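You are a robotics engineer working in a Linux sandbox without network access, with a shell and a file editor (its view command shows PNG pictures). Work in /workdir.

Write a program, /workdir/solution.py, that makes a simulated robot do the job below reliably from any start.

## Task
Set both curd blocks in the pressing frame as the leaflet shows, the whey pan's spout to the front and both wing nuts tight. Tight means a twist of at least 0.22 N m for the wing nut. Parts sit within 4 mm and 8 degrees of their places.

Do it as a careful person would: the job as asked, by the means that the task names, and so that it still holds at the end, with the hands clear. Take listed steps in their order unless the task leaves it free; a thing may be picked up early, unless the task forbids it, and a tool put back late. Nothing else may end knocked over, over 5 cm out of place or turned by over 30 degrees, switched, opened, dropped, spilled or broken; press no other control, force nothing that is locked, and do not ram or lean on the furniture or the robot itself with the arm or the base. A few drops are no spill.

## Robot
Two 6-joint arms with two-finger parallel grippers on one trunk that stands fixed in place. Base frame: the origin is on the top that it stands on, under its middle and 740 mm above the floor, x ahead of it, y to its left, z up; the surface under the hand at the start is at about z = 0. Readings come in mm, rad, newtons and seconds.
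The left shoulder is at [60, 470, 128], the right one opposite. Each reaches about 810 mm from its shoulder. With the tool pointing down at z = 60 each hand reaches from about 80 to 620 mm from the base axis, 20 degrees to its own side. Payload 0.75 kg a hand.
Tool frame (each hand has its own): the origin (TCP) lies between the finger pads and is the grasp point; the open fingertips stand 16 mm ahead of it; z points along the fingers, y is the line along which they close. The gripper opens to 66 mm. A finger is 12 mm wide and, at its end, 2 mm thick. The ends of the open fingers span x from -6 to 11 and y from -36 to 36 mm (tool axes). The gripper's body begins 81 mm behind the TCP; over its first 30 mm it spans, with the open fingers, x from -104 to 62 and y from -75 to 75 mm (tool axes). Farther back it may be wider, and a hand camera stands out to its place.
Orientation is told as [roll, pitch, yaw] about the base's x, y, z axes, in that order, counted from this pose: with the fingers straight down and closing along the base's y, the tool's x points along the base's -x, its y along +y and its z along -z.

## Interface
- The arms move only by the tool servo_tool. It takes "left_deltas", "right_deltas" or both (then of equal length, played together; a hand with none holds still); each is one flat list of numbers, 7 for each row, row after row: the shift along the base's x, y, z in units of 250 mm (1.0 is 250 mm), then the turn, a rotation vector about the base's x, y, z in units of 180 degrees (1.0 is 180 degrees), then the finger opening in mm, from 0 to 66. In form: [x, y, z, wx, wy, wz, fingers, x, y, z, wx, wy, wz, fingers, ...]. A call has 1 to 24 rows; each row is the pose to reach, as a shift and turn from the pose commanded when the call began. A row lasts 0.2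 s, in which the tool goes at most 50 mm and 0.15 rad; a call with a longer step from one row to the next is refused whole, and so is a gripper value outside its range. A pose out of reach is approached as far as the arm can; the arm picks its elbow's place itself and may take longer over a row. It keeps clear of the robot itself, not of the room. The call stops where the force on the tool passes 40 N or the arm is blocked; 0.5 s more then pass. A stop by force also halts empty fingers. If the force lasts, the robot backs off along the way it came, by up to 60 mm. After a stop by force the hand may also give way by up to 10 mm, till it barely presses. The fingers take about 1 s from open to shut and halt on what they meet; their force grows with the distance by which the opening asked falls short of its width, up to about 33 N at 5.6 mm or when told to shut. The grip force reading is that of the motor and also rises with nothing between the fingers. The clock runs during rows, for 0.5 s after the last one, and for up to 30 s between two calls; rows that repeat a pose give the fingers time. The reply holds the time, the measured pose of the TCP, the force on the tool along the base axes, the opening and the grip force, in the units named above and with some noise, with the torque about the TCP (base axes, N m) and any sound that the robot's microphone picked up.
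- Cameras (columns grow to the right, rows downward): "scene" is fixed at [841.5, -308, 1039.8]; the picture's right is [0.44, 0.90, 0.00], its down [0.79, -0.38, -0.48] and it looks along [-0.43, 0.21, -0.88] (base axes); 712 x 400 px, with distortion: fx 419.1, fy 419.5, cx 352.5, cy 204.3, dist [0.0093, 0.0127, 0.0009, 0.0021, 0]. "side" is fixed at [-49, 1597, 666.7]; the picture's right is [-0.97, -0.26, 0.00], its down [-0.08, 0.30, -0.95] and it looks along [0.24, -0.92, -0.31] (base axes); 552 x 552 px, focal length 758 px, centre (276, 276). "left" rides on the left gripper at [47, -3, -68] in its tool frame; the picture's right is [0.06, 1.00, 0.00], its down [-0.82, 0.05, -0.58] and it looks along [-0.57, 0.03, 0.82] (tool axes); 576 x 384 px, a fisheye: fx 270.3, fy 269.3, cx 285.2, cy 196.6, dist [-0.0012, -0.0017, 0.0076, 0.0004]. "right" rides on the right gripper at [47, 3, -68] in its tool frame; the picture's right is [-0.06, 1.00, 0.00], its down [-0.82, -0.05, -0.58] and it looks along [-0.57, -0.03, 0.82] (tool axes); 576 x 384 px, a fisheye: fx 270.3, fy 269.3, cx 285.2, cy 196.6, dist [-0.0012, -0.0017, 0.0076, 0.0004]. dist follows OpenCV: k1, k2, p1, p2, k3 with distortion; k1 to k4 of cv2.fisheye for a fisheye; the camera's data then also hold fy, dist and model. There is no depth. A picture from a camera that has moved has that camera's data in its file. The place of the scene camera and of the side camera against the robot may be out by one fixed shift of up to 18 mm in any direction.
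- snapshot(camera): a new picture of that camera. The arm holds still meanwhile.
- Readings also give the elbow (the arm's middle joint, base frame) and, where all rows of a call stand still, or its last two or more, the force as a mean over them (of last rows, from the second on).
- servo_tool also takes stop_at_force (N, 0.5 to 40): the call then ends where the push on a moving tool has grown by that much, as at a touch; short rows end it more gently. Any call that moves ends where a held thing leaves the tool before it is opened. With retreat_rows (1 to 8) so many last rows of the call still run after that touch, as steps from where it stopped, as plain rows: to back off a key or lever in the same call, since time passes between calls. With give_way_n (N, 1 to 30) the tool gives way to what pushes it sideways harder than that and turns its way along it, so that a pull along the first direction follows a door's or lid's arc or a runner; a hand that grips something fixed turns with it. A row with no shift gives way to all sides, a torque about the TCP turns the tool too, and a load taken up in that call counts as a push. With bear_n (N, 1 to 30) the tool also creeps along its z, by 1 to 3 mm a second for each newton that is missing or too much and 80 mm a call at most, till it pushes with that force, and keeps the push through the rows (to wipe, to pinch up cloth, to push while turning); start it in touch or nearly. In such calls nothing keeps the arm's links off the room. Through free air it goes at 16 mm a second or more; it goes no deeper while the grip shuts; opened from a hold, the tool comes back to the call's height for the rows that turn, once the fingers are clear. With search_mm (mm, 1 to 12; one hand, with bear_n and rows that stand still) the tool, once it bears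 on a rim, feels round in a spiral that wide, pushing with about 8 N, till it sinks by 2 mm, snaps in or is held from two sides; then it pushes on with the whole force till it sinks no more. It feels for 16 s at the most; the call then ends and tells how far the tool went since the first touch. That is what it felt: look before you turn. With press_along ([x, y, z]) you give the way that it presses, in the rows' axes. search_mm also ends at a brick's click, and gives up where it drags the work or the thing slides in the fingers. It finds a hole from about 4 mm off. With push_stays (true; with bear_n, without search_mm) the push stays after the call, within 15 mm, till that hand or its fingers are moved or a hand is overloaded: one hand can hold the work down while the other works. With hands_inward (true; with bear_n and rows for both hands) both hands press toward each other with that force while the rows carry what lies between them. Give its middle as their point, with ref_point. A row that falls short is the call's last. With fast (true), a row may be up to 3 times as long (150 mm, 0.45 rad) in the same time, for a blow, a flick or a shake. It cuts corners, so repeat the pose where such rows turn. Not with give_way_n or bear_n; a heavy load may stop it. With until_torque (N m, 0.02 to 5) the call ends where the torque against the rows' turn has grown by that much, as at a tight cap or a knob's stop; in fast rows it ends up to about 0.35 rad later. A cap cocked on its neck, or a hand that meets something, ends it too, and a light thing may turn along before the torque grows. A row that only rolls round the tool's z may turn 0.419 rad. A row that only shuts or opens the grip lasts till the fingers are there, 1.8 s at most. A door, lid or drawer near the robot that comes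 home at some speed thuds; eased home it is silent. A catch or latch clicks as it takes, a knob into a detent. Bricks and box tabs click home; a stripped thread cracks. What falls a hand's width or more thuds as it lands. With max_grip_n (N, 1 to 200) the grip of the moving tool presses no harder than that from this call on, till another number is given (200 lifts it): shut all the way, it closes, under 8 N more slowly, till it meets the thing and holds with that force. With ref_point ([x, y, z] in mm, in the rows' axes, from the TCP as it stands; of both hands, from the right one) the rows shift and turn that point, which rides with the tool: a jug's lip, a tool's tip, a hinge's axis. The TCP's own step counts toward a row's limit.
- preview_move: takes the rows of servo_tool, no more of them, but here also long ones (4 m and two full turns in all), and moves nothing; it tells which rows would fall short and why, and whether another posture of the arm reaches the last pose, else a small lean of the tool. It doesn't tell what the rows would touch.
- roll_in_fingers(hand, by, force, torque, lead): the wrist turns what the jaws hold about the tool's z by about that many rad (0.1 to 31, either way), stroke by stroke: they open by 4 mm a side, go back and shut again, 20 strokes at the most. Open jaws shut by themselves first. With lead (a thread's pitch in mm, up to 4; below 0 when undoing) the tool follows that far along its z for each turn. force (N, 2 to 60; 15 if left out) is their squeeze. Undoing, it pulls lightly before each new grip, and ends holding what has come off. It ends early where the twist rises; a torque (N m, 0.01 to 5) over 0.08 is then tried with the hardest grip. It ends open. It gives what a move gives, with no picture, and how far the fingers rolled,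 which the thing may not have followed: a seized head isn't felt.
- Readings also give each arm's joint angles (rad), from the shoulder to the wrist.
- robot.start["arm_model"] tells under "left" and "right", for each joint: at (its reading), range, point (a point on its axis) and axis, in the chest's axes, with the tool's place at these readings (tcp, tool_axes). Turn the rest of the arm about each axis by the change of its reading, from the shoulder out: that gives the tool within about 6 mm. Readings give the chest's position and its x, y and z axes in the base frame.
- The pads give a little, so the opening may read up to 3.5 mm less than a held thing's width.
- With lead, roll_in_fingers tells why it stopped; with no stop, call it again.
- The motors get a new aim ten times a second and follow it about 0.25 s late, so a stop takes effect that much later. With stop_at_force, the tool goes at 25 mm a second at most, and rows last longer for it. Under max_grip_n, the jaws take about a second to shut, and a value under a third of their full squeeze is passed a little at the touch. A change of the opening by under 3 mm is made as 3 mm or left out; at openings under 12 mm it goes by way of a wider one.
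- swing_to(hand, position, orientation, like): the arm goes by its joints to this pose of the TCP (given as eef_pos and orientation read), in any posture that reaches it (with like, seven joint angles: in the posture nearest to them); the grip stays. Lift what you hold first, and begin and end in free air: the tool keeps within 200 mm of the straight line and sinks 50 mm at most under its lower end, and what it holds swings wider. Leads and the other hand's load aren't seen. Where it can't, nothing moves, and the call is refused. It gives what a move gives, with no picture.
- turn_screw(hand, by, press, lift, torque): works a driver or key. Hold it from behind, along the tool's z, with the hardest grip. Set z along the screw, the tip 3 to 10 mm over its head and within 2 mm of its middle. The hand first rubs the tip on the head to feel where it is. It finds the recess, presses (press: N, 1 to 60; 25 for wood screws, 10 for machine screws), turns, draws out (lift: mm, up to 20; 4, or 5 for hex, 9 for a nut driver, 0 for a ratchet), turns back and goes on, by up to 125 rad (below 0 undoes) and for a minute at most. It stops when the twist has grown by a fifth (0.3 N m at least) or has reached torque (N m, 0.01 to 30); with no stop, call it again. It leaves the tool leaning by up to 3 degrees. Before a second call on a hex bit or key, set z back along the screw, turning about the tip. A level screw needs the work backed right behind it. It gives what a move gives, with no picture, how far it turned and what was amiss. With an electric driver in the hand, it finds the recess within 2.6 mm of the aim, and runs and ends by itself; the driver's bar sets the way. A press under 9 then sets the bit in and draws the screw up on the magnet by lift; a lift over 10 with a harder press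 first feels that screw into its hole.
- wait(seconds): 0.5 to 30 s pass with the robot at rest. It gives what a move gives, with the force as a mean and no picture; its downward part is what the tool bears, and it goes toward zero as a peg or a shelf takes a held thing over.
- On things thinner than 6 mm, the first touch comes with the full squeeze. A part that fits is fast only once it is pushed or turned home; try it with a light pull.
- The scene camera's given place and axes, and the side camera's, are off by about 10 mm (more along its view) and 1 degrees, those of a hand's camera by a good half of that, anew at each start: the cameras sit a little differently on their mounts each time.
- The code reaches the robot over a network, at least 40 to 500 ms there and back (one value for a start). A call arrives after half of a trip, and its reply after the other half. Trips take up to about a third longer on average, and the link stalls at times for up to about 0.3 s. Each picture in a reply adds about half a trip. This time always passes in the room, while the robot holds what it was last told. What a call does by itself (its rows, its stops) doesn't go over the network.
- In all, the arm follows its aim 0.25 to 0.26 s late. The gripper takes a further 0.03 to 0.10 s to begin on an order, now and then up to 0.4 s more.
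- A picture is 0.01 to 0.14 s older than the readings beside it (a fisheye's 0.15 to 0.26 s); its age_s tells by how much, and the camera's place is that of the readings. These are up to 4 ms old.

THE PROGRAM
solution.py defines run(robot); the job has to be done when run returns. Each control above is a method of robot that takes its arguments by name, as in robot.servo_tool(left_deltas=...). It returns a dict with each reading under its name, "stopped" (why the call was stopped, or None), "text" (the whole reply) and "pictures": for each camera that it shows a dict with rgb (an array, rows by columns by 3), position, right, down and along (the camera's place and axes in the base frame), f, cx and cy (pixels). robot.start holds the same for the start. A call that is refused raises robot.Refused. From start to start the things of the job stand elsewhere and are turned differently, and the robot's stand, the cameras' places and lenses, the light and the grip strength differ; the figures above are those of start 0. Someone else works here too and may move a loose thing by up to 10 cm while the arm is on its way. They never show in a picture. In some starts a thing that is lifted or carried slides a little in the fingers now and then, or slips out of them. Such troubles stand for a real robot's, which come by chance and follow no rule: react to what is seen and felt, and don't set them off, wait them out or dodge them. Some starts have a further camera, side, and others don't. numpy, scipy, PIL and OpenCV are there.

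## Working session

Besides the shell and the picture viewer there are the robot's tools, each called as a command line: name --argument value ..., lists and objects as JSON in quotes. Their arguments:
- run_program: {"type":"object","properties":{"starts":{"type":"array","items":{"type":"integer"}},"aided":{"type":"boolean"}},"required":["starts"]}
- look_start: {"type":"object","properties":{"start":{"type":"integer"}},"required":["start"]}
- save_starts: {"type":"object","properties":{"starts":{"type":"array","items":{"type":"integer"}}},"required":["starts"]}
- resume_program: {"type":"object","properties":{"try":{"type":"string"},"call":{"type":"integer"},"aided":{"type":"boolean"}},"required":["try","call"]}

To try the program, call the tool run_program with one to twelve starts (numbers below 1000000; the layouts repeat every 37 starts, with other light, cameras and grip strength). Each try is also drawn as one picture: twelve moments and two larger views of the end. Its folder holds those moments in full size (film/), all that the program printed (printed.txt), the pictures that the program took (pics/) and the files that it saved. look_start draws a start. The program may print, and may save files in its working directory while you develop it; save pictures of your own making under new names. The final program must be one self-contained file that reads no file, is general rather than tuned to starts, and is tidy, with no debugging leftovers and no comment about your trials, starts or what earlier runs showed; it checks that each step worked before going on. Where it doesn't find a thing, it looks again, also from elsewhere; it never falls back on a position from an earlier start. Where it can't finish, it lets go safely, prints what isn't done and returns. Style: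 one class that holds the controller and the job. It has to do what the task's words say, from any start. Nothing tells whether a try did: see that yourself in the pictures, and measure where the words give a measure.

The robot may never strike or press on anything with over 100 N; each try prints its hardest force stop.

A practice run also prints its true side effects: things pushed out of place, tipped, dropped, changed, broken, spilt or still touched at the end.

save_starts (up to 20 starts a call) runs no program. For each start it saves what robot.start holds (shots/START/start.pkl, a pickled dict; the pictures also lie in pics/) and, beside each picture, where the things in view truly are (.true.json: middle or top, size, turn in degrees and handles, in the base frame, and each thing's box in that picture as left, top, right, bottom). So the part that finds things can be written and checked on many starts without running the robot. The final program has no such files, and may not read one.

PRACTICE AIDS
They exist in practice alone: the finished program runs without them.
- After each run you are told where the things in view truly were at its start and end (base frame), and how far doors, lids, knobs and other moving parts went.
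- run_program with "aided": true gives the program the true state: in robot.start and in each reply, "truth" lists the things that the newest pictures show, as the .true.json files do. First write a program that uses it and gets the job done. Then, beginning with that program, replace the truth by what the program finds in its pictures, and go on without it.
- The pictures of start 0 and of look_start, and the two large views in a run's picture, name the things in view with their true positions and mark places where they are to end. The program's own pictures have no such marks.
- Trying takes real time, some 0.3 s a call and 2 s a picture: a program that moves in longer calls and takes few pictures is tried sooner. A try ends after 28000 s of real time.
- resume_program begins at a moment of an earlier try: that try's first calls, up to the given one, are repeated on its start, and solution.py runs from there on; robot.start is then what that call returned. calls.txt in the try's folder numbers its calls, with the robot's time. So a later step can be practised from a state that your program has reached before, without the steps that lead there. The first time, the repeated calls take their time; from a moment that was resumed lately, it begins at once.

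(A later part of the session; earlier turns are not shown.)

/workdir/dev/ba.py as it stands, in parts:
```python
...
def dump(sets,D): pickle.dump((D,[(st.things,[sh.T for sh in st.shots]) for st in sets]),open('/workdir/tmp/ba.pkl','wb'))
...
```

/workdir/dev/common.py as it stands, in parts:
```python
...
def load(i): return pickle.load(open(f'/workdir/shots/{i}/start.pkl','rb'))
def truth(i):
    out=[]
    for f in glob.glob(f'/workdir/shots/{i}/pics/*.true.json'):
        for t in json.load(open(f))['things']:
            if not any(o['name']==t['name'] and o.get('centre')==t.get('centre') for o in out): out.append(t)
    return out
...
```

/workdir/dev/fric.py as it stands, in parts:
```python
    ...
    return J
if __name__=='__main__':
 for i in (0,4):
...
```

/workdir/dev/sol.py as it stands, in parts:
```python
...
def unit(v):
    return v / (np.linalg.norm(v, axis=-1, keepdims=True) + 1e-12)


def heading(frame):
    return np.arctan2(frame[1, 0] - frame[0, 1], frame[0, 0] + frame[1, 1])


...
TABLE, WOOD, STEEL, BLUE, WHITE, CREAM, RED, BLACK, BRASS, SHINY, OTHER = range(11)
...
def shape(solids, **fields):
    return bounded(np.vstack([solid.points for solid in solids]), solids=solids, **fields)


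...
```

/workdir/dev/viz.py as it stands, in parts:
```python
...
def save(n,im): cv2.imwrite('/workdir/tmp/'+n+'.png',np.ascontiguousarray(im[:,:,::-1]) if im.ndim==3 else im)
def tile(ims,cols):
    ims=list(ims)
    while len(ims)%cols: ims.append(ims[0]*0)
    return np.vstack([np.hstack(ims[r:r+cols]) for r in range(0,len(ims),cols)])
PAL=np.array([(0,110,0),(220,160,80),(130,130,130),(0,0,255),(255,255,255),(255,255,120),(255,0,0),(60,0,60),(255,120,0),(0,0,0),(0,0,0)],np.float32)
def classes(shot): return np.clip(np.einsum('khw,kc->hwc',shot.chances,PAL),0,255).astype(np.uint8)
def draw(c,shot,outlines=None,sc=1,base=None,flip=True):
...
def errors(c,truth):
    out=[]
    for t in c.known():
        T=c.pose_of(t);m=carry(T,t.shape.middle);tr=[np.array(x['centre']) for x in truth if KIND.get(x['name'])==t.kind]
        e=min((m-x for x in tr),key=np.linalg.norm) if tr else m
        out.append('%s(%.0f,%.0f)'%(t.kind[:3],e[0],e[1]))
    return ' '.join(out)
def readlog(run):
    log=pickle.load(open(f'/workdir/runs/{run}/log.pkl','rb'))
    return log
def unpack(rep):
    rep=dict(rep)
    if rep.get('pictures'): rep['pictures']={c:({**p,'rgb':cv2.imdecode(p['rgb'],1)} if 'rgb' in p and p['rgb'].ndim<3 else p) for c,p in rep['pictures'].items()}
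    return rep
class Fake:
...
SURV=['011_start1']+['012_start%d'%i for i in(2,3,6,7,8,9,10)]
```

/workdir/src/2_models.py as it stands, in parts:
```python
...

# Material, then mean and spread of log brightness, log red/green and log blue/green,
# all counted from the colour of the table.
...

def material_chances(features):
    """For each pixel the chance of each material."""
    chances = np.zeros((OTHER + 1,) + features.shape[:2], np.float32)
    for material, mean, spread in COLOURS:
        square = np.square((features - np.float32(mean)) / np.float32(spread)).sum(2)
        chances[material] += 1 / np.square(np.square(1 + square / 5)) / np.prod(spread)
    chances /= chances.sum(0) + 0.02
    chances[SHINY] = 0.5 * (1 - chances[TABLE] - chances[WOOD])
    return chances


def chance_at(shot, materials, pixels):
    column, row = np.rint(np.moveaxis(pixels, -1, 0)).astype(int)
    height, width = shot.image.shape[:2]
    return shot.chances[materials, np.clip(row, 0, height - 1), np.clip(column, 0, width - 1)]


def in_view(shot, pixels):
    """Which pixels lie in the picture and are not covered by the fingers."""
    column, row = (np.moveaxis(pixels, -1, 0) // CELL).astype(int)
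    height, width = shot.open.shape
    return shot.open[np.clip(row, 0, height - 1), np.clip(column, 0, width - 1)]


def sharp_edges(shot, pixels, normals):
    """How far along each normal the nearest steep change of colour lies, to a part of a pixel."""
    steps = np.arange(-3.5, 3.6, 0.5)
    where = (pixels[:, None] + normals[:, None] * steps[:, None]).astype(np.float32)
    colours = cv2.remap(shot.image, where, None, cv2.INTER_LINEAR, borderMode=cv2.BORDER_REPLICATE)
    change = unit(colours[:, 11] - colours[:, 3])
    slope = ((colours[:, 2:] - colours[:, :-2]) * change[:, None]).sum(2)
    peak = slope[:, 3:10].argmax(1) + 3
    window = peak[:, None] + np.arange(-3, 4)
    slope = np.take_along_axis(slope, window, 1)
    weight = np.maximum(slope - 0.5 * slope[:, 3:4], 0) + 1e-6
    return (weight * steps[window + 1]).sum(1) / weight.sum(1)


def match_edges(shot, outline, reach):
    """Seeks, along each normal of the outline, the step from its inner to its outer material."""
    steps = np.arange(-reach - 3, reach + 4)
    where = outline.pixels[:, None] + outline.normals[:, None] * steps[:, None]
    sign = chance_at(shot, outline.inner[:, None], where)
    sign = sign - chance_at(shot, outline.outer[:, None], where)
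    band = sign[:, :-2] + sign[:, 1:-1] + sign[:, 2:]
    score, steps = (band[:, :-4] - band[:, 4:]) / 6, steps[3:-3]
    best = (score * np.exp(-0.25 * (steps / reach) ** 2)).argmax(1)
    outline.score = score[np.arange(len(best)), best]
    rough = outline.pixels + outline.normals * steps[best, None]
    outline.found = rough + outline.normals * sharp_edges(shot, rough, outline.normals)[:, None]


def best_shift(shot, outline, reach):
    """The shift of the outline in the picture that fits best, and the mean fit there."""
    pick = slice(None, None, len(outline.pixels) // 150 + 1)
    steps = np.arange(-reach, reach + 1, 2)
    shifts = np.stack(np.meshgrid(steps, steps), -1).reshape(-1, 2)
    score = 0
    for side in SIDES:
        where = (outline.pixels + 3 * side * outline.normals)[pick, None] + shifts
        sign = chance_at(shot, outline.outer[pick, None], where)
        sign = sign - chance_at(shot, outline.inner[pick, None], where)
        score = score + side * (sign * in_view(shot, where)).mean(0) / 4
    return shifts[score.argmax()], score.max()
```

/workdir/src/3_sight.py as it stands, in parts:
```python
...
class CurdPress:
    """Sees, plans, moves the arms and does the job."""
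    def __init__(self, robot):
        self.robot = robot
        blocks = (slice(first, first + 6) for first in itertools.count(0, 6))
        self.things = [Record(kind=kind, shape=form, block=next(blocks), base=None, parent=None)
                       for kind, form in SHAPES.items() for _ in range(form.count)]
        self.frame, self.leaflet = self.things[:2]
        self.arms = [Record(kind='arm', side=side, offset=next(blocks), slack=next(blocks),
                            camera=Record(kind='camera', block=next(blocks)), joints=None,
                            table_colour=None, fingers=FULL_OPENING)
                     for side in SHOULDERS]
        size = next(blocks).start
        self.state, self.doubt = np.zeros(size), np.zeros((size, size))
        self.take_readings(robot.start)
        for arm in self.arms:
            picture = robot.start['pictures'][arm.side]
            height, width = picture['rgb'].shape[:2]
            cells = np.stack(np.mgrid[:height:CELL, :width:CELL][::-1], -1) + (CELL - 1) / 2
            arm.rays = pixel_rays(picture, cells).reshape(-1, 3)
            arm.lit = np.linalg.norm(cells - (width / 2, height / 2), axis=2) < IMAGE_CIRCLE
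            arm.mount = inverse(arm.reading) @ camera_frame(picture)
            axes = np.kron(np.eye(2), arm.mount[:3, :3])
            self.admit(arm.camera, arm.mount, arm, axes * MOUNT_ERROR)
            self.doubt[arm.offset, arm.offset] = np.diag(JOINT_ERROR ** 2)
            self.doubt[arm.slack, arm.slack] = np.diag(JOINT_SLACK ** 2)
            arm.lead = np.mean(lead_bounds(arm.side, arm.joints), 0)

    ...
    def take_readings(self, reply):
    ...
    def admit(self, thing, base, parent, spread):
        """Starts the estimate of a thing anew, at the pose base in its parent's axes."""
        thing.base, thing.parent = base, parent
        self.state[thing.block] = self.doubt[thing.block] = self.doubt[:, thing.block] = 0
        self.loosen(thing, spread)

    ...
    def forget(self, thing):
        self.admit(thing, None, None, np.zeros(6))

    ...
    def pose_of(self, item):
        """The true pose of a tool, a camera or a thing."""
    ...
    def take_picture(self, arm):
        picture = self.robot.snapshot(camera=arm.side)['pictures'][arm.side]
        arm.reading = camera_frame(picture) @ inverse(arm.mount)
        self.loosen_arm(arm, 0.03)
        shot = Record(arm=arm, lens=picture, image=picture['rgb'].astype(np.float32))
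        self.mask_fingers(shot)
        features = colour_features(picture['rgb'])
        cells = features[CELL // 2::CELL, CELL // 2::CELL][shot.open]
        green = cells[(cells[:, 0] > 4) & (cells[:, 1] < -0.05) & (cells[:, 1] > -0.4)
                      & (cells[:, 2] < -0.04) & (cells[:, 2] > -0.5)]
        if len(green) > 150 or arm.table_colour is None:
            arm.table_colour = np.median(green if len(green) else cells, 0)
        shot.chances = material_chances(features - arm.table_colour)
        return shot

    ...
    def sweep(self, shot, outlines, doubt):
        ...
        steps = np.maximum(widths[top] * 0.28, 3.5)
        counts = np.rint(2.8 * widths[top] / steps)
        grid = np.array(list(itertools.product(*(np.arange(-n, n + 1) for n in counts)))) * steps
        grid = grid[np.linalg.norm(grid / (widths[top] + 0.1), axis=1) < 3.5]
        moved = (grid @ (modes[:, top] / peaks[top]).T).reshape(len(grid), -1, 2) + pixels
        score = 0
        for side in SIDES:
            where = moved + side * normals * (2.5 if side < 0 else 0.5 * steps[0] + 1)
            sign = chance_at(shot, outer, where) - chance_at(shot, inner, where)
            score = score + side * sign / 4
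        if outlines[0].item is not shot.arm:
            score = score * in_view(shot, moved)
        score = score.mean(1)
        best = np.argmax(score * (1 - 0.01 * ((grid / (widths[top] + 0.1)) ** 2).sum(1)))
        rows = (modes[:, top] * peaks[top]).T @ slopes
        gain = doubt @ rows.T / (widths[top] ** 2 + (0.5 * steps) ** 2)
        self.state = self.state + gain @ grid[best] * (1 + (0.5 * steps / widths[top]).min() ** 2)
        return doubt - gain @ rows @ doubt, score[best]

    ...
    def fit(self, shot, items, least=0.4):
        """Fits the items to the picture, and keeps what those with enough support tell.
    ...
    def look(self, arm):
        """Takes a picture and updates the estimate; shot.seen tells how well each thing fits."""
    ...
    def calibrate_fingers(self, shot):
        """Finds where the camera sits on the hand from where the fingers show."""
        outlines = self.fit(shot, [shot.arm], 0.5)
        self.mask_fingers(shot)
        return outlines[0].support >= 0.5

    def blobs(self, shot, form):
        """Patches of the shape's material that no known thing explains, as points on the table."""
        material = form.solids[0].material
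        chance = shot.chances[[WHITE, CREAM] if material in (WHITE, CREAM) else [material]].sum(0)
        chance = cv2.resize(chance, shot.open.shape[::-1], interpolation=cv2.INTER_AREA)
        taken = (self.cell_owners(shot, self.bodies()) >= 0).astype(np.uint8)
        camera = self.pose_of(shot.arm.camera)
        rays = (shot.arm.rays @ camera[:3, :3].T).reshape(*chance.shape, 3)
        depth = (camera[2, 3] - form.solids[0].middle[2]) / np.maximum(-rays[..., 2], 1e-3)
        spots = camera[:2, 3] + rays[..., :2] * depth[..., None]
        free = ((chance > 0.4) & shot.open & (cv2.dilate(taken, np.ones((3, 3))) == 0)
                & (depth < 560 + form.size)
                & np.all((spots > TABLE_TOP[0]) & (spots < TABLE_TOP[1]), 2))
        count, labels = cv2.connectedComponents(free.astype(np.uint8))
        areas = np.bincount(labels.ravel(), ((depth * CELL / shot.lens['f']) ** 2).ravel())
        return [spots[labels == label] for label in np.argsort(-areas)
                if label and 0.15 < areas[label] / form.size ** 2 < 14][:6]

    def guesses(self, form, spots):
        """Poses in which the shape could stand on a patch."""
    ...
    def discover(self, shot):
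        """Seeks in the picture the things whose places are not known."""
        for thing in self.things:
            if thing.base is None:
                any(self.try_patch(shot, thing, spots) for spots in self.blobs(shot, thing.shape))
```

```bash
cd /workdir; cat src/4_motion.py src/8_job.py src/9_run.py; cat dev/build.py dev/rec.py dev/viz.py; cat tmp/colours.txt
```

```text
    # ------------------------------------------------------------ motion

    def posture(self, arm):
        """The true joint angles."""
        return solve_joints(arm.side, arm.reading) + self.joint_errors(arm)

    def follow(self, arm, postures, hold=1, **options):
        """Plays true postures, one a row, with each motor's aim leading by its joint's friction."""
        targets = [posture - self.joint_errors(arm) for posture in postures]
        targets = [solve_joints(arm.side, arm.reading)] + targets + targets[-1:] * hold
        lead, aims = arm.lead, [targets[0] + arm.lead]
        for before, after in zip(targets, targets[1:]):
            lead = np.clip(lead + 12 * (after - before), *lead_bounds(arm.side, after))
            aims += [before + lead] * (len(aims) == 1) + [after + lead]
        tools = [chain(arm.side, aim)[-1] for aim in aims]
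        for first in range(1, len(tools), 24):
            rows = [np.r_[difference(tool, tools[first - 1]) / ROW_UNITS, arm.fingers]
                    for tool in tools[first:first + 24]]
            reply = self.robot.servo_tool(
                **{arm.side + '_deltas': np.concatenate(rows).tolist()}, **options)
            self.take_readings(reply)
            if reply['stopped']:
                break
        reached = solve_joints(arm.side, arm.reading)
        bounds = lead_bounds(arm.side, reached)
        arm.lead = np.mean(bounds, 0) if reply['stopped'] else np.clip(aims[-1] - reached, *bounds)
        return reply['stopped']

    @staticmethod
    def paced(side, postures, pace):
        """Postures a row apart along a path, starting and ending gently; pace is in mm a row."""
        postures = np.vstack([np.linspace(a, b, int(np.abs(b - a).max() / 0.1) + 1, False)
                              for a, b in zip(postures, postures[1:])] + [postures[-1]])
        tools = [chain(side, posture)[-1] for posture in postures]
        steps = np.array([difference(b, a) for a, b in zip(tools, tools[1:])])
        rows = np.maximum(np.linalg.norm(steps[:, :3], axis=1) / pace,
                          np.linalg.norm(steps[:, 3:], axis=1) / 0.11)
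        rows = np.r_[0, np.cumsum(rows + 1e-6)]
        count = int(rows[-1]) + (3 if rows[-1] > 1 else 1)
        speeds = np.minimum(np.minimum(np.arange(count) + 1, count - np.arange(count)), 3)
        marks = np.cumsum(speeds) / speeds.sum() * rows[-1]
        return np.array([np.interp(marks, rows, angles) for angles in postures.T]).T

    def travel(self, arm, postures, pace=30, **options):
        return self.follow(arm, self.paced(arm.side, [self.posture(arm)] + postures, pace),
                           **options)

    @staticmethod
    def straight(side, start, goal):
        """Postures along the straight line between two poses of the tool."""
        change = difference(goal, start)
        count = int(max(np.linalg.norm(change[:3]) / 15, np.linalg.norm(change[3:]) / 0.08)) + 1
        return [solve_joints(side, nudged(start, change * (k + 1) / count)) for k in range(count)]

    def glide(self, arm, goal, pace=12, **options):
        return self.travel(arm, self.straight(arm.side, self.pose_of(arm), goal), pace, **options)

    def set_fingers(self, arm, opening, **options):
        arm.fingers = float(np.clip(opening, 0, FULL_OPENING))
        rows = [0, 0, 0, 0, 0, 0, arm.fingers] * 2
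        self.take_readings(self.robot.servo_tool(**{arm.side + '_deltas': rows}, **options))

    @staticmethod
    def outlook(arm, azimuth, radius, height=290, tilt=-0.2, roll=0.0):
        """A pose of the tool over the table, with the azimuth counted toward the other arm."""
        inward = 1 if arm.side == 'right' else -1
        return (shift(*SHOULDERS[arm.side][:2]) @ turn(Z_AXIS, inward * azimuth)
                @ shift(radius, 0, height) @ turn(Z_AXIS, inward * roll) @ turn(Y_AXIS, -tilt)
                @ DOWNWARD)

    def survey(self):
        for arm in self.arms:
            self.travel(arm, [solve_joints(arm.side, self.outlook(arm, 0.3, 260))])
        for arm in self.arms[::-1]:
            for azimuth, radius, roll, opening in SURVEY:
                arm.fingers = opening
                self.travel(arm, [solve_joints(arm.side, self.outlook(arm, azimuth, radius, roll=roll))], hold=2)
                self.look(arm)
            self.travel(arm, [solve_joints(arm.side, self.outlook(arm, 0, 200, tilt=0))])

    def run(self):
        self.survey()


SURVEY = ((0.45, 330, 0, 66), (0.95, 330, 0, 66), (1.3, 330, -0.3, 66), (1.45, 250, 0.3, 66), (1.9, 170, 0, 10),
          (1.1, 170, 0, 10), (0.3, 170, 0, 10), (-0.5, 190, 0, 10), (-0.1, 330, 0, 66), (0.65, 400, 0.6, 66))
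ROW_UNITS = np.array([250, 250, 250, np.pi, np.pi, np.pi])


def run(robot):
    CurdPress(robot).run()
import glob,sys
src=''.join(open(f).read() for f in sorted(glob.glob('/workdir/src/[0-9]_*.py')))
open('/workdir/dev/sol.py','w').write(src)
if len(sys.argv)>1:
    extra='' if sys.argv[1]=='final' else ''.join('\n\n'+open('/workdir/dev/'+a+'.py').read() for a in sys.argv[1:])
    open('/workdir/solution.py','w').write(src+extra)
import pickle, traceback
class Recorder:
    def __init__(s,robot): s.r=robot;s.start=robot.start;s.Refused=robot.Refused;s.log=[('start',{},robot.start)]
    def __getattr__(s,name):
        def call(**kw):
            rep=getattr(s.r,name)(**kw);s.log.append((name,kw,rep));return rep
        return call
    def save(s):
        for n,kw,rep in s.log:
            for c,p in list(rep.get('pictures',{}).items()):
                if 'rgb' in p: rep['pictures'][c]={**p,'rgb':cv2.imencode('.png',p['rgb'])[1]}
        pickle.dump(s.log,open('log.pkl','wb'))
from sol import *
import pickle,time
np.set_printoptions(precision=2,suppress=True,linewidth=190)
KIND={'whey pan':'pan','mould guide':'guide','baby mould':'mould','curd block':'curd','mould follower':'follower','press spring':'spring','spring pad':'pad','pressing bar':'bar','wing nut':'nut','leaflet':'leaflet'}
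def save(n,im): cv2.imwrite('/workdir/tmp/'+n+'.png',np.ascontiguousarray(im[:,:,::-1]) if im.ndim==3 else im)
def tile(ims,cols):
    ims=list(ims)
    while len(ims)%cols: ims.append(ims[0]*0)
    return np.vstack([np.hstack(ims[r:r+cols]) for r in range(0,len(ims),cols)])
PAL=np.array([(0,110,0),(220,160,80),(130,130,130),(0,0,255),(255,255,255),(255,255,120),(255,0,0),(60,0,60),(255,120,0),(0,0,0),(0,0,0)],np.float32)
def classes(shot): return np.clip(np.einsum('khw,kc->hwc',shot.chances,PAL),0,255).astype(np.uint8)
def draw(c,shot,outlines=None,sc=1,base=None,flip=True):
    im=(shot.lens['rgb'] if base is None else base).copy()
    m=cv2.resize(shot.open.astype(np.uint8),im.shape[1::-1],interpolation=cv2.INTER_NEAREST);im[(m==0),0]=np.minimum(im[m==0,0].astype(int)+35,255)
    if sc!=1: im=cv2.resize(im,None,fx=sc,fy=sc,interpolation=cv2.INTER_CUBIC)
    outlines=list(shot.seen.values()) if outlines is None else outlines;T=[]
    for o in outlines:
        if o.item.kind!='arm' and o.item.base is None: continue
        px=c.linearise(shot,o)[0];miss=((px-o.found)*o.normals).sum(1)
        for u,w,d in zip(px,o.score,miss): cv2.circle(im,tuple(int(x) for x in((u+.5)*sc-.5)*8),7,(255,0,0) if w<.25 else (0,255,0) if abs(d)<1 else (255,0,255),-1,cv2.LINE_AA,3)
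        T.append((px.mean(0)*sc,'%s %.2f'%(o.item.kind[:2],o.support)))
    H,W=im.shape[:2]
    if flip: im=np.ascontiguousarray(im[::-1,::-1])
    for u,t in T: cv2.putText(im,t,(int(W-u[0])+10,int(H-u[1])-10) if flip else (int(u[0]),int(u[1])),0,.4,(255,255,0),1)
    return im
def errors(c,truth):
    out=[]
    for t in c.known():
        T=c.pose_of(t);m=carry(T,t.shape.middle);tr=[np.array(x['centre']) for x in truth if KIND.get(x['name'])==t.kind]
        e=min((m-x for x in tr),key=np.linalg.norm) if tr else m
        out.append('%s(%.0f,%.0f)'%(t.kind[:3],e[0],e[1]))
    return ' '.join(out)
def readlog(run):
    log=pickle.load(open(f'/workdir/runs/{run}/log.pkl','rb'))
    return log
def unpack(rep):
    rep=dict(rep)
    if rep.get('pictures'): rep['pictures']={c:({**p,'rgb':cv2.imdecode(p['rgb'],1)} if 'rgb' in p and p['rgb'].ndim<3 else p) for c,p in rep['pictures'].items()}
    return rep
class Fake:
    class Refused(Exception): pass
    def __init__(s,start): s.start=start
    def snapshot(s,camera): return s.rep
def true_pose(t):
    k=KIND[t['name']];T=shift(*t['centre'][:2],t['foot_top_z'][0])@turn(Z_AXIS,np.radians(t['yaw']+90))
    return k,T@shift(17) if k=='pan' else T
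SURV=['011_start1']+['012_start%d'%i for i in(2,3,6,7,8,9,10)]
    (TABLE, 0.22, (-0.24, -0.02, -0.03), (0.16, 0.021, 0.025)),
    (TABLE, 0.56, (-0.07, -0.00, -0.00), (0.12, 0.020, 0.025)),
    (TABLE, 0.23, (0.11, 0.03, 0.03), (0.13, 0.023, 0.024)),
    (WOOD, 0.13, (-0.66, 0.33, -0.35), (0.19, 0.027, 0.045)),
    (WOOD, 0.49, (0.16, 0.29, -0.20), (0.15, 0.027, 0.038)),
    (WOOD, 0.39, (0.30, 0.23, -0.13), (0.12, 0.053, 0.039)),
    (STEEL, 0.04, (-0.71, 0.08, 0.07), (0.16, 0.029, 0.033)),
    (STEEL, 0.50, (-0.00, 0.09, 0.11), (0.19, 0.017, 0.019)),
    (STEEL, 0.46, (0.19, 0.11, 0.12), (0.13, 0.019, 0.020)),
    (BLUE, 0.61, (-0.34, -0.39, 0.62), (0.22, 0.065, 0.039)),
    (BLUE, 0.39, (-0.07, -0.23, 0.52), (0.18, 0.067, 0.045)),
    (WHITE, 0.17, (-0.38, 0.11, 0.08), (0.28, 0.021, 0.026)),
    (WHITE, 0.83, (0.27, 0.11, 0.10), (0.17, 0.021, 0.029)),
    (CREAM, 0.41, (0.23, 0.14, -0.04), (0.21, 0.022, 0.031)),
    (CREAM, 0.59, (0.56, 0.11, 0.11), (0.13, 0.024, 0.063)),
    (RED, 0.76, (-0.60, 0.97, 0.04), (0.19, 0.085, 0.030)),
    (RED, 0.24, (-0.46, 0.75, 0.06), (0.16, 0.138, 0.033)),
    (BLACK, 0.09, (-0.95, 0.08, 0.11), (0.19, 0.024, 0.032)),
    (BLACK, 0.91, (-0.35, 0.12, 0.14), (0.26, 0.020, 0.022)),
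    (BRASS, 0.50, (-0.97, 0.28, -0.99), (0.27, 0.050, 0.197)),
    (BRASS, 0.50, (-0.24, 0.23, -0.53), (0.27, 0.054, 0.199)),
```

View /workdir/start0/pics/000_scene.png

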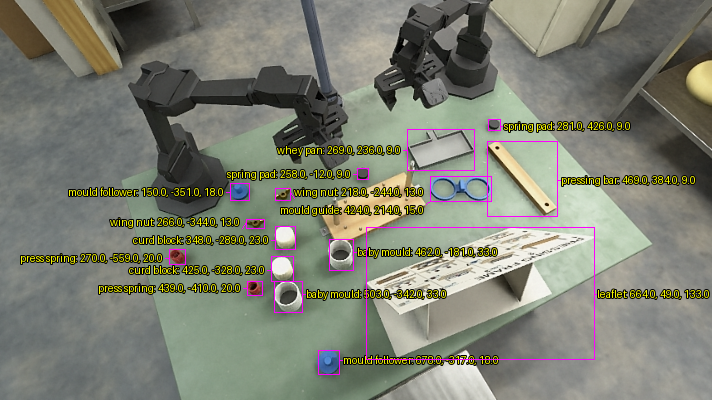

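```bash
cd /workdir; cat dev/t9.py; cat dev/ex4.py; cat dev/t8.py; cat dev/gmm.py; ls runs; python -c "
import json;d=json.load(open('shots/0/pics/000_scene.true.json'));print(json.dumps(d)[:3500])"
```

```text
from viz import *
ims=[]
for run,n,(x,y) in(('011_start1',10,(360,190)),('011_start1',11,(220,140)),('011_start1',2,(170,20))):
    log=readlog(run);reps=[r for k,_,r in log if k=='snapshot'];p=list(unpack(reps[n])['pictures'].values())[0]
    c=CurdPress(Fake(unpack(log[0][2])));c.robot.rep={'pictures':{'left':p}};sh=c.take_picture(c.arms[0])
    for im in(p['rgb'],classes(sh)): ims.append(cv2.resize(im[::-1,::-1][y:y+150,x:x+180],None,fx=3,fy=3,interpolation=cv2.INTER_CUBIC))
save('a',tile(ims[::2]+ims[1::2],3))
def run(robot):
    r=Recorder(robot);c=CurdPress(r)
    c.look=lambda arm:r.snapshot(camera=arm.side)
    c.survey();r.save()
from viz import *
import common,sys
st=int(sys.argv[1]);d=pickle.load(open(f'/workdir/runs/007_start{st}/data.pkl','rb'))
class R:
    start=common.load(st)
    def snapshot(s,camera): return {'pictures':{camera:s.pic}}
r=R();c=CurdPress(r);tr=common.truth(st);ims=[]
for n,s in enumerate(d['shots']):
    if n%20 in(1,2,3): continue
    t0=time.time();r.pic=s['pic'];c.take_readings(s['rep']);arm=c.arms[s['cam']=='right']
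    if n%20==0:
        sh=c.take_picture(arm);o=c.fit(sh,[arm]);print('fingers',o[0].support,c.state[arm.camera.block]);ims.append(draw(c,sh,o))
    sh=c.look(arm);t1=time.time();c.discover(sh)
    print(n,'%.1f %.1f'%(t1-t0,time.time()-t1),arm.table_colour,' '.join('%s%.0f'%(o.item.kind[:2],o.support*100) for o in sh.seen.values()));ims.append(draw(c,sh))
    if n%20 in(6,19): print(errors(c,tr),np.degrees(c.state[arm.offset]))
save('a',tile(ims[:9],3))
from viz import *
import glob
D=sum([pickle.load(open(f,'rb')) for f in glob.glob('/workdir/tmp/lab*.pkl')],[]);rng=np.random.default_rng(0)
names='TABLE WOOD STEEL BLUE WHITE CREAM RED BLACK BRASS'.split();K=[3,3,3,2,2,2,2,2,2]
print(np.percentile([d[1] for d in D],[0,5,50,95,100],axis=0).round(2).tolist())
X={};out=[]
for m,nm in enumerate(names):
    L=[]
    for tag,tc,F,mat,kind in D:
        f=F[(mat==m)&(kind!=1)].astype(np.float32)-tc
        if len(f)>5: L.append(f[rng.integers(len(f),size=min(len(f),150)*(1 if isinstance(tag[0],str) else 3))])
    x=X[m]=np.vstack(L);k=K[m];o=np.argsort(x[:,0]);mu=np.array([np.median(x[p],0) for p in np.array_split(o,k)]);sd=np.tile(x.std(0),(k,1));w=np.ones(k)/k
    for it in range(60):
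        sq=(((x[:,None]-mu)/sd)**2).sum(2);l=w/sd.prod(1)*(1+sq/5)**-4;r=l/(l.sum(1,keepdims=True)+.3);u=r*8/(5+sq)
        mu=(u.T@x)/u.sum(0)[:,None];sd=np.sqrt(np.einsum('nk,nkd->kd',u,(x[:,None]-mu)**2)/r.sum(0)[:,None]+np.array([.06,.012,.015])**2);w=r.sum(0)/r.sum()
    for j in range(k): out.append('    (%s, %.2f, (%.2f, %.2f, %.2f), (%.2f, %.3f, %.3f)),'%(nm,w[j],*mu[j],*sd[j]))
    print(nm,len(x))
print('\n'.join(out));open('/workdir/tmp/colours.txt','w').write('\n'.join(out))
002_start1
004_start0
005_start0
006_start0
007_start0
007_start4
008_start5
009_start5
010_start4
011_start1
012_start10
012_start2
012_start3
012_start6
012_start7
012_start8
012_start9
{"time_s": 0.0, "things": [{"name": "whey pan", "centre": [269.0, 236.0, 9.0], "size": [178.0, 116.0, 18.0], "yaw": -96.0, "tilt": 0, "foot_top_z": [0.0, 18.0], "box": [407, 129, 474, 170]}, {"name": "mould guide", "centre": [424.0, 214.0, 15.0], "size": [170.0, 74.0, 30.0], "yaw": 63.0, "tilt": 0, "foot_top_z": [0.0, 30.0], "box": [430, 176, 491, 201]}, {"name": "baby mould", "centre": [462.0, -181.0, 33.0], "size": [59.0, 59.0, 66.0], "yaw": 122.0, "tilt": 0, "foot_top_z": [0.0, 66.0], "box": [329, 239, 353, 270]}, {"name": "curd block", "centre": [348.0, -289.0, 23.0], "size": [49.0, 49.0, 46.0], "yaw": -72.0, "tilt": 0, "foot_top_z": [0.0, 46.0], "box": [275, 226, 295, 249]}, {"name": "mould follower", "centre": [678.0, -317.0, 18.0], "size": [50.0, 50.0, 36.0], "yaw": -125.0, "tilt": 0, "foot_top_z": [0.0, 36.0], "box": [318, 350, 339, 374]}, {"name": "press spring", "centre": [270.0, -559.0, 20.0], "size": [29.0, 28.0, 40.0], "yaw": 52.0, "tilt": 0, "foot_top_z": [0.0, 40.0], "box": [169, 249, 185, 264]}, {"name": "spring pad", "centre": [258.0, -12.0, 9.0], "size": [34.0, 34.0, 18.0], "yaw": 103.0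, "tilt": 0, "foot_top_z": [0.0, 18.0], "box": [357, 168, 368, 179]}, {"name": "baby mould", "centre": [503.0, -342.0, 33.0], "size": [59.0, 59.0, 66.0], "yaw": -9.0, "tilt": 0, "foot_top_z": [0.0, 66.0], "box": [274, 281, 302, 312]}, {"name": "curd block", "centre": [425.0, -328.0, 23.0], "size": [49.0, 49.0, 46.0], "yaw": -92.0, "tilt": 0, "foot_top_z": [0.0, 46.0], "box": [271, 256, 293, 281]}, {"name": "mould follower", "centre": [150.0, -351.0, 18.0], "size": [50.0, 50.0, 36.0], "yaw": 15.0, "tilt": 0, "foot_top_z": [0.0, 36.0], "box": [230, 183, 249, 200]}, {"name": "press spring", "centre": [439.0, -410.0, 20.0], "size": [29.0, 28.0, 40.0], "yaw": 47.0, "tilt": 0, "foot_top_z": [0.0, 40.0], "box": [247, 281, 262, 295]}, {"name": "spring pad", "centre": [281.0, 426.0, 9.0], "size": [34.0, 34.0, 18.0], "yaw": -151.0, "tilt": 0, "foot_top_z": [0.0, 18.0], "box": [488, 119, 500, 130]}, {"name": "pressing bar", "centre": [469.0, 384.0, 9.0], "size": [256.0, 36.0, 18.0], "yaw": 2.0, "tilt": 0, "foot_top_z": [0.0, 18.0], "box": [487, 141, 557, 216]}, {"name": "wing nut", "centre": [218.0, -244.0, 13.0], "size": [50.0, 21.0, 25.0], "yaw": -81.0, "tilt": 0, "foot_top_z": [0.0, 25.0], "box": [275, 188, 290, 200]}, {"name": "wing nut", "centre": [266.0, -344.0, 13.0], "size": [50.0, 21.0, 25.0], "yaw": -109.0, "tilt": 0, "foot_top_z": [0.0, 25.0], "box": [246, 219, 264, 228]}, {"name": "leaflet", "centre": [664.0, 49.0, 133.0], "size": [420.0, 193.0, 265.0], "yaw": -95.0, "tilt": 0, "foot_top_z": [0.0, 265.0], "box": [366, 227, 594, 359]}]}
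```

```bash
cd /workdir; python - <<'E'
import re
p='src/2_models.py';s=open(p).read()
a=s.index('# Material, then mean and spread');b=s.index('IMAGE_CIRCLE')
s=s[:a]+'''# Material and weight, then mean and spread of log brightness, log red/green and log blue/green,
# all counted from the colour of the table.
COLOURS = (
    (TABLE, .65, (-.1, 0, 0), (.2, .026, .03)),
    (TABLE, .25, (.12, .03, .03), (.15, .028, .03)),
    (TABLE, .1, (-.6, -.02, -.03), (.3, .035, .045)),
    (WOOD, .2, (-.6, .33, -.35), (.28, .04, .07)),
    (WOOD, .45, (.14, .29, -.2), (.2, .035, .05)),
    (WOOD, .35, (.3, .23, -.13), (.15, .055, .045)),
    (STEEL, .25, (-.6, .09, .08), (.35, .035, .04)),
    (STEEL, .75, (.08, .1, .115), (.22, .025, .027)),
    (BLUE, .6, (-.38, -.39, .62), (.3, .09, .07)),
    (BLUE, .4, (-.07, -.23, .5), (.22, .09, .08)),
    (WHITE, .2, (-.35, .11, .08), (.3, .028, .035)),
    (WHITE, .8, (.3, .11, .1), (.19, .028, .035)),
    (CREAM, .45, (.2, .14, -.04), (.25, .028, .04)),
    (CREAM, .55, (.56, .11, .11), (.14, .03, .065)),
    (RED, .7, (-.6, .97, .04), (.25, .12, .06)),
    (RED, .3, (-.45, .7, .06), (.2, .17, .06)),
    (BLACK, .4, (-1.1, .11, .12), (.35, .045, .05)),
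    (BLACK, .6, (-.4, .12, .14), (.24, .026, .028)),
    (BRASS, .5, (-.97, .28, -.99), (.33, .07, .22)),
    (BRASS, .5, (-.24, .23, -.53), (.3, .065, .2)),
    (SHINY, 1, (-.35, .1, .05), (.55, .07, .1)),
)
ANY_COLOUR = 3.0
'''+s[b:]
a=s.index('def material_chances');b=s.index('def in_view')
s=s[:a]+'''def likelihoods(features):
    """For each material how likely each pixel's colour is."""
    result = np.zeros((OTHER + 1,) + features.shape[:2], np.float32)
    planes = np.ascontiguousarray(np.moveaxis(features, 2, 0), np.float32)
    for material, weight, mean, spread in COLOURS:
        square = sum(np.square((plane - m) / s) for plane, m, s in zip(planes, mean, spread))
        result[material] += float(weight / np.prod(spread)) / np.square(np.square(1 + square / 5))
    result[OTHER] = ANY_COLOUR
    return result


def contrast(shot, first, second, pixels):
    """From 1 where the pixels show the first material to -1 where they show the second."""
    column, row = np.rint(np.moveaxis(pixels, -1, 0)).astype(int)
    height, width = shot.image.shape[:2]
    row, column = np.clip(row, 0, height - 1), np.clip(column, 0, width - 1)
    first, second = shot.likely[first, row, column], shot.likely[second, row, column]
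    return (first - second) / (first + second + ANY_COLOUR)


'''+s[b:]
s=s[:s.index('\n\ndef best_shift')]
s=s.replace('''def sharp_edges(shot, pixels, normals):
    """How far along each normal the nearest steep change of colour lies, to a part of a pixel."""''','''def sharp_edges(shot, pixels, normals, by_hue):
    """How far along each normal the nearest steep change of colour lies, to a part of a pixel.
    Where by_hue is set, changes between shades of grey do not count."""''')
s=s.replace('''    change = unit(colours[:, 11] - colours[:, 3])
''','''    change = colours[:, 11] - colours[:, 3]
    change = unit(change - np.outer(change @ shot.grey * by_hue, shot.grey))
''')
s=s.replace('''    sign = chance_at(shot, outline.inner[:, None], where)
    sign = sign - chance_at(shot, outline.outer[:, None], where)
''','''    sign = contrast(shot, outline.inner[:, None], outline.outer[:, None], where)
''')
s=s.replace('''    outline.found = rough + outline.normals * sharp_edges(shot, rough, outline.normals)[:, None]
''','''    pair = np.sort([outline.inner, outline.outer], 0)
    by_hue = (pair[0] < STEEL) & (pair[1] == STEEL)
    fine = sharp_edges(shot, rough, outline.normals, by_hue)
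    outline.found = rough + outline.normals * fine[:, None]
''')
open(p,'w').write(s)
p='src/3_sight.py';s=open(p).read()
s=s.replace('''        shot.chances = material_chances(features - arm.table_colour)
''','''        shot.likely = likelihoods(features - arm.table_colour)
        shot.grey = unit(np.exp([arm.table_colour[1] + 0.1, 0, arm.table_colour[2] + 0.11]))
''')
s=s.replace('''            sign = chance_at(shot, outer, where) - chance_at(shot, inner, where)
            score = score + side * sign / 4
''','''            score = score + side * contrast(shot, outer, inner, where) / 4
''')
s=s.replace('''        material = form.solids[0].material
        chance = shot.chances[[WHITE, CREAM] if material in (WHITE, CREAM) else [material]].sum(0)
''','''        own = shot.likely[form.solids[0].material]
        chance = own / (own + shot.likely[[TABLE, OTHER]].sum(0) + 0.15 * shot.likely[WOOD:SHINY].sum(0))
''')
open(p,'w').write(s)
p='dev/viz.py';s=open(p).read()
s=s.replace("np.einsum('khw,kc->hwc',shot.chances,PAL)","np.einsum('khw,kc->hwc',shot.likely/shot.likely.sum(0),PAL)")
open(p,'w').write(s)
E
cat > dev/t10.py <<'E'
from viz import *
import common,sys
def replay(run,show=False):
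    st=int(run.split('start')[1]);log=readlog(run);r=Fake(unpack(log[0][2]));c=CurdPress(r);tr=common.truth(st);ims=[];cal=set();t0=time.time()
    for name,kw,rep in log[1:]:
        if name=='servo_tool': c.take_readings(rep);continue
        r.rep=unpack(rep);arm=c.arms[kw['camera']=='right']
        if arm.side not in cal or abs(arm.opening-66)>5 and arm.side+'2' not in cal:
            cal.add(arm.side+'2'*(arm.side in cal));sh=c.take_picture(arm);ok=c.calibrate_fingers(sh)
            if not ok: print('fingers fail')
        sh=c.look(arm);c.discover(sh)
        if show: ims.append(draw(c,sh));print(len(ims)-1,' '.join('%s%.0f'%(o.item.kind[:2],o.support*100) for o in sh.seen.values()))
    print(run,'%.0fs'%(time.time()-t0),errors(c,tr),'| missing',[t.kind for t in c.things if t.base is None])
    return c,ims
if __name__=='__main__':
    if len(sys.argv)>1:
        c,ims=replay(SURV[int(sys.argv[1])],True);pickle.dump(ims,open('/workdir/tmp/ims.pkl','wb'))
        save('a',tile([ims[int(k)] for k in sys.argv[2].split(',')],3))
    else:
        for run in SURV: replay(run)
E
cd dev; export OPENBLAS_NUM_THREADS=1; python build.py; python t10.py
```

```text
011_start1 12s fra(367,-39) pan(-3,1) bar(-2,1) gui(-3,1) mou(-4,-0) mou(-3,0) cur(-2,1) cur(-3,-0) fol(-2,1) fol(-4,1) spr(-4,-1) spr(-3,1) pad(-3,1) pad(-3,2) nut(-4,1) nut(-4,1) | missing ['leaflet']
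012_start2 14s fra(364,-37) pan(-7,2) bar(-7,4) gui(-7,3) mou(-5,0) mou(-3,1) cur(-5,1) cur(-5,1) fol(-7,1) fol(-4,-1) spr(-6,2) spr(-6,0) pad(-6,2) pad(-8,2) nut(-6,0) nut(-6,0) | missing ['leaflet']
012_start3 11s fra(374,59) pan(3,-0) bar(3,0) gui(3,-0) mou(3,3) mou(4,1) cur(3,2) cur(3,1) fol(3,0) fol(5,2) spr(4,2) spr(4,1) pad(3,1) pad(3,-1) nut(4,1) nut(3,1) | missing ['leaflet']
fingers fail
fingers fail
012_start6 12s fra(378,-40) pan(8,-1) bar(8,-1) gui(8,-1) mou(9,-1) mou(9,-1) cur(9,-1) cur(9,-0) fol(10,-0) fol(8,-1) spr(9,-1) spr(8,-0) pad(7,-0) pad(9,-0) nut(8,-0) nut(8,-0) | missing ['leaflet']
012_start7 12s fra(369,-41) pan(-2,-1) bar(-1,-2) gui(-1,-0) mou(-1,-2) mou(-1,-2) cur(-1,-2) cur(-1,-2) fol(-1,-2) fol(-2,-3) spr(-1,-2) spr(-1,-3) pad(-1,-0) pad(-1,-1) nut(-2,-3) nut(-1,-2) | missing ['leaflet']
fingers fail
012_start8 13s fra(368,61) pan(-2,0) bar(46,-975) gui(-3,2) mou(0,-0) mou(-1,1) cur(-0,1) cur(-0,0) fol(-2,-0) fol(1,2) spr(-1,-0) spr(-0,-1) pad(-4,2) pad(-3,0) nut(-1,0) nut(-1,0) | missing ['leaflet']
012_start9 8s lea(-2,2) pan(14,-7) bar(-3,2) gui(-4,1) mou(-5,2) mou(-4,1) cur(-6,1) cur(-6,1) fol(-5,0) fol(-6,2) spr(-5,1) spr(-5,1) pad(-4,1) pad(-3,2) nut(-6,1) nut(-5,1) | missing ['frame']
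fingers fail
012_start10 10s fra(373,-35) pan(32,6) bar(-1,7) gui(-0,6) mou(6,7) mou(9,8) cur(4,7) cur(8,6) fol(4,2) fol(4,7) spr(5,3) spr(9,2) pad(-3,7) pad(-2,1) nut(5,2) nut(6,5) | missing ['leaflet']
```

```bash
cd /workdir/dev; export OPENBLAS_NUM_THREADS=1; python t10.py 6 1,2,3,11,12,13,14,15,19
```

```text
0 pa72 mo83 cu100 cu100 fo94 sp89 nu80
1 mo91 cu96 cu100 fo97 sp92 nu90 ba97 mo100 pa100 nu83
2 pa20 ba100 mo96 mo100 cu92 cu94 fo100 sp74 pa87 nu85 nu93 gu85 sp85
3 pa25 gu91 mo97 cu94 cu96 sp94 nu96 nu81 fo100
4 mo93 mo36 cu100 cu96 fo100 sp100 sp100 nu100 nu81
5 ba97 mo90 mo100 cu89 fo97 fo100 sp93 pa100 nu85 nu81
6 pa64 gu46 mo91 cu100 fo90 sp83 sp90 nu85
7 cu94 cu88 sp83 sp89 nu86 nu100
8 mo83 cu100 cu100 fo100 sp100 sp100 nu88
9 ba100 gu83 mo75 mo96 cu100 cu100 fo100 sp89 pa100 nu85 nu100 le89
10 le39 pa19 ba66 gu98 mo87 pa100
11 le87 pa21 ba100 gu96 mo100 cu100 cu88 fo95 sp88 pa100
12 le100 pa24 ba100 gu98 mo96 mo85 cu80 cu90 fo98 sp88 sp94 nu100 nu75
13 le40 pa29 ba100 gu96 mo93 fo96 sp100 pa94 nu93 nu76
14 le81 pa36 ba99 gu97 pa88 pa86
15 le100 pa39 mo100 pa91
16 pa23 mo91 pa100
17 ba100 gu96 pa93 pa100
18 le80 ba100 gu95 pa100
19 le77 pa35 ba100 gu95 mo100 cu91 cu85 fo100 sp94 pa100
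012_start9 9s lea(-2,2) pan(14,-7) bar(-3,2) gui(-4,1) mou(-5,2) mou(-4,1) cur(-6,1) cur(-6,1) fol(-5,0) fol(-6,2) spr(-5,1) spr(-5,1) pad(-4,1) pad(-3,2) nut(-6,1) nut(-5,1) | missing ['frame']
```

View /workdir/tmp/a.png

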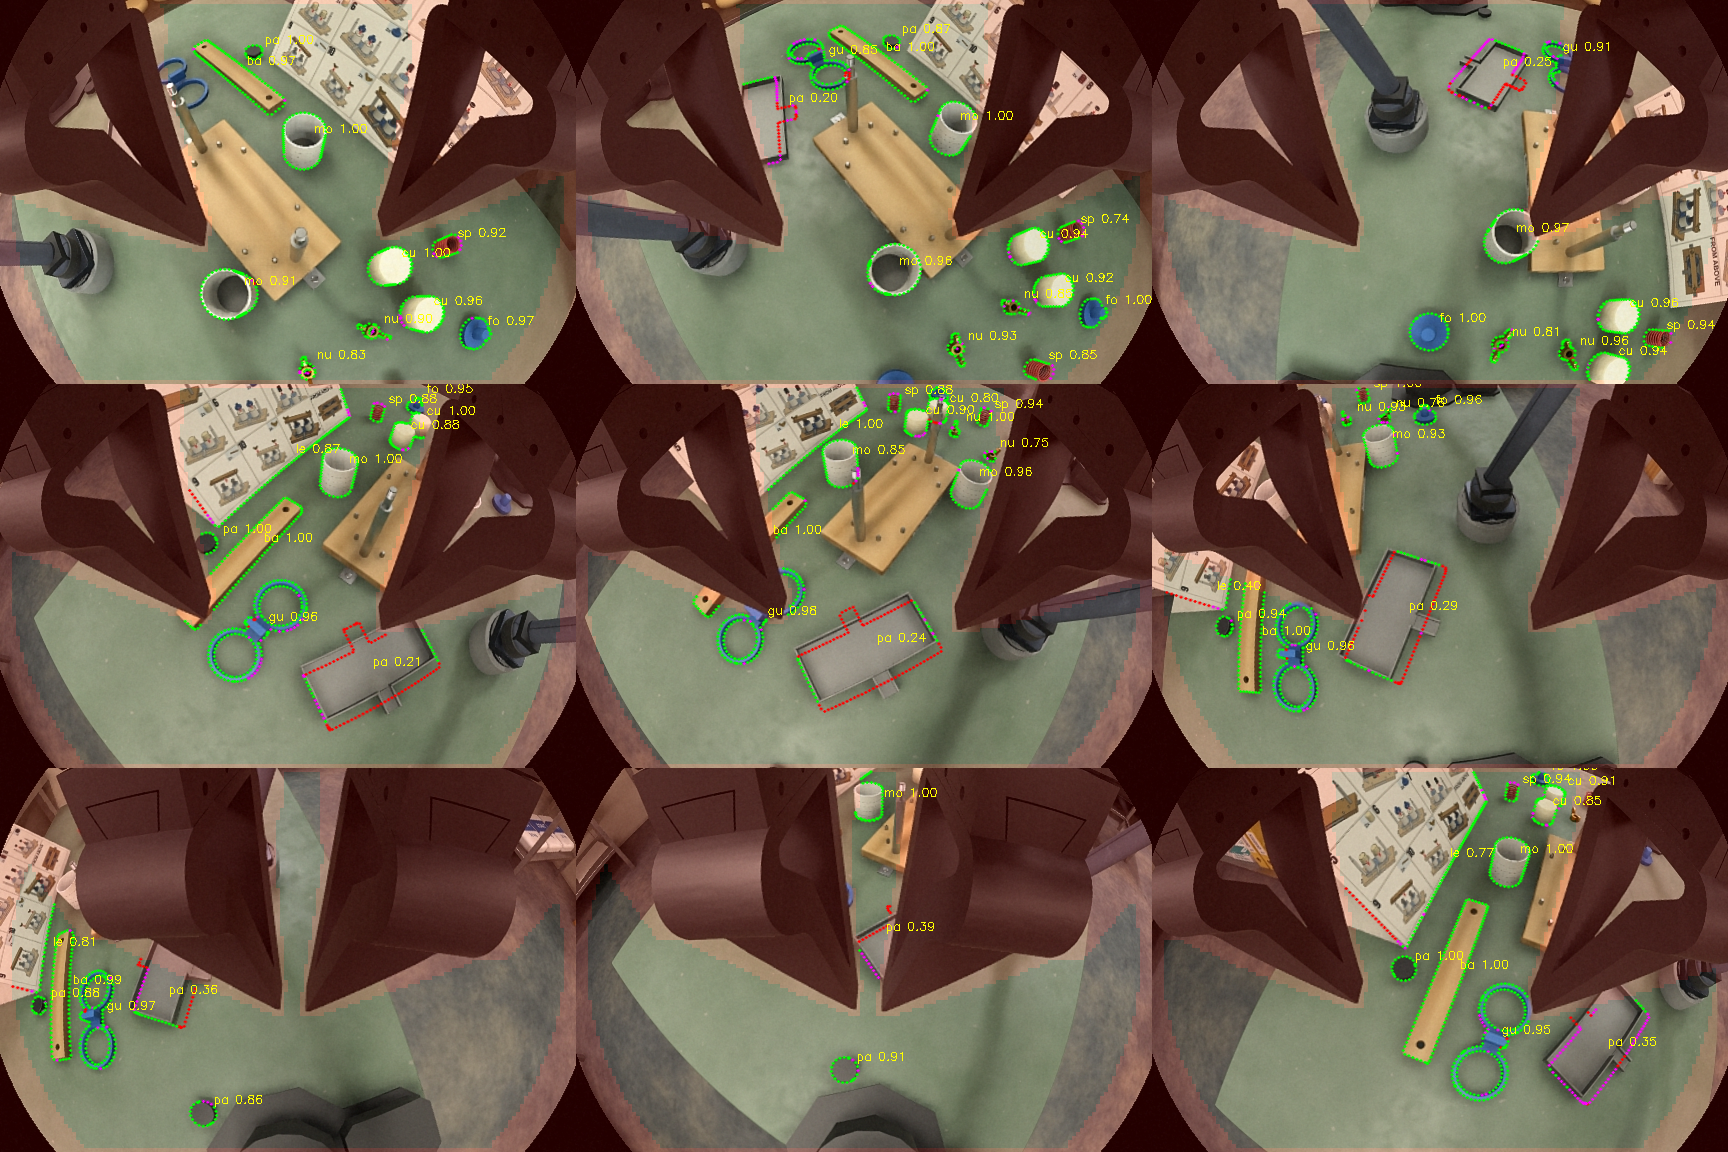

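```bash
cd /workdir/dev; export OPENBLAS_NUM_THREADS=1; cat > t11.py <<'E'
from viz import *
import common,sys,sol
from t10 import replay
run=SURV[6];log=readlog(run);r=Fake(unpack(log[0][2]));c=CurdPress(r);tr=common.truth(9);n=-1;ims=[]
for name,kw,rep in log[1:]:
    if name=='servo_tool': c.take_readings(rep);continue
    n+=1;r.rep=unpack(rep);arm=c.arms[kw['camera']=='right']
    if n in(0,10): c.calibrate_fingers(c.take_picture(arm))
    sh=c.look(arm);c.discover(sh)
    if n in(1,2,12):
        th=c.frame;B=c.blobs(sh,th.shape);print([(len(b),b.mean(0)) for b in B])
        st,db=c.state.copy(),c.doubt.copy()
        for g in c.guesses(th.shape,B[0]):
            c.admit(th,g,None,(40,40,.1,.002,.002,.15));o=c.fit(sh,[th]);print(n,o[0].support,o[0].share,o[0].count,c.pose_of(th)[:3,3],heading(c.pose_of(th)))
            if o[0].support>.3: ims.append(draw(c,sh,o))
            c.state,c.doubt=st.copy(),db.copy()
        c.forget(th)
        ims.append(np.ascontiguousarray(classes(sh)[::-1,::-1]))
save('a',tile(ims[:6],2))
E
python t11.py
```

```text
[(852, array([ 268.312, -105.454]))]
1 1.0 0.8456057007125891 123 [264.912 -90.198  -0.003] 3.141268966665408
1 0.3 0.9909502262443439 160 [ 268.312 -105.454    0.   ] -1.6641726376298769
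[(792, array([261.842, -82.478]))]
2 0.848 0.7541766109785203 125 [264.899 -89.795   0.002] 3.1414350300879286
2 0.19922856167630032 1.0 111 [261.842 -82.478   0.   ] -1.6648193287542148
[(552, array([264.819, -71.992]))]
12 0.7155172413793104 1.0 116 [265.598 -88.344  -0.002] 3.138564786905462
12 0.20697951527823388 1.0 113 [264.819 -71.992   0.   ] -1.5274110479059009
```

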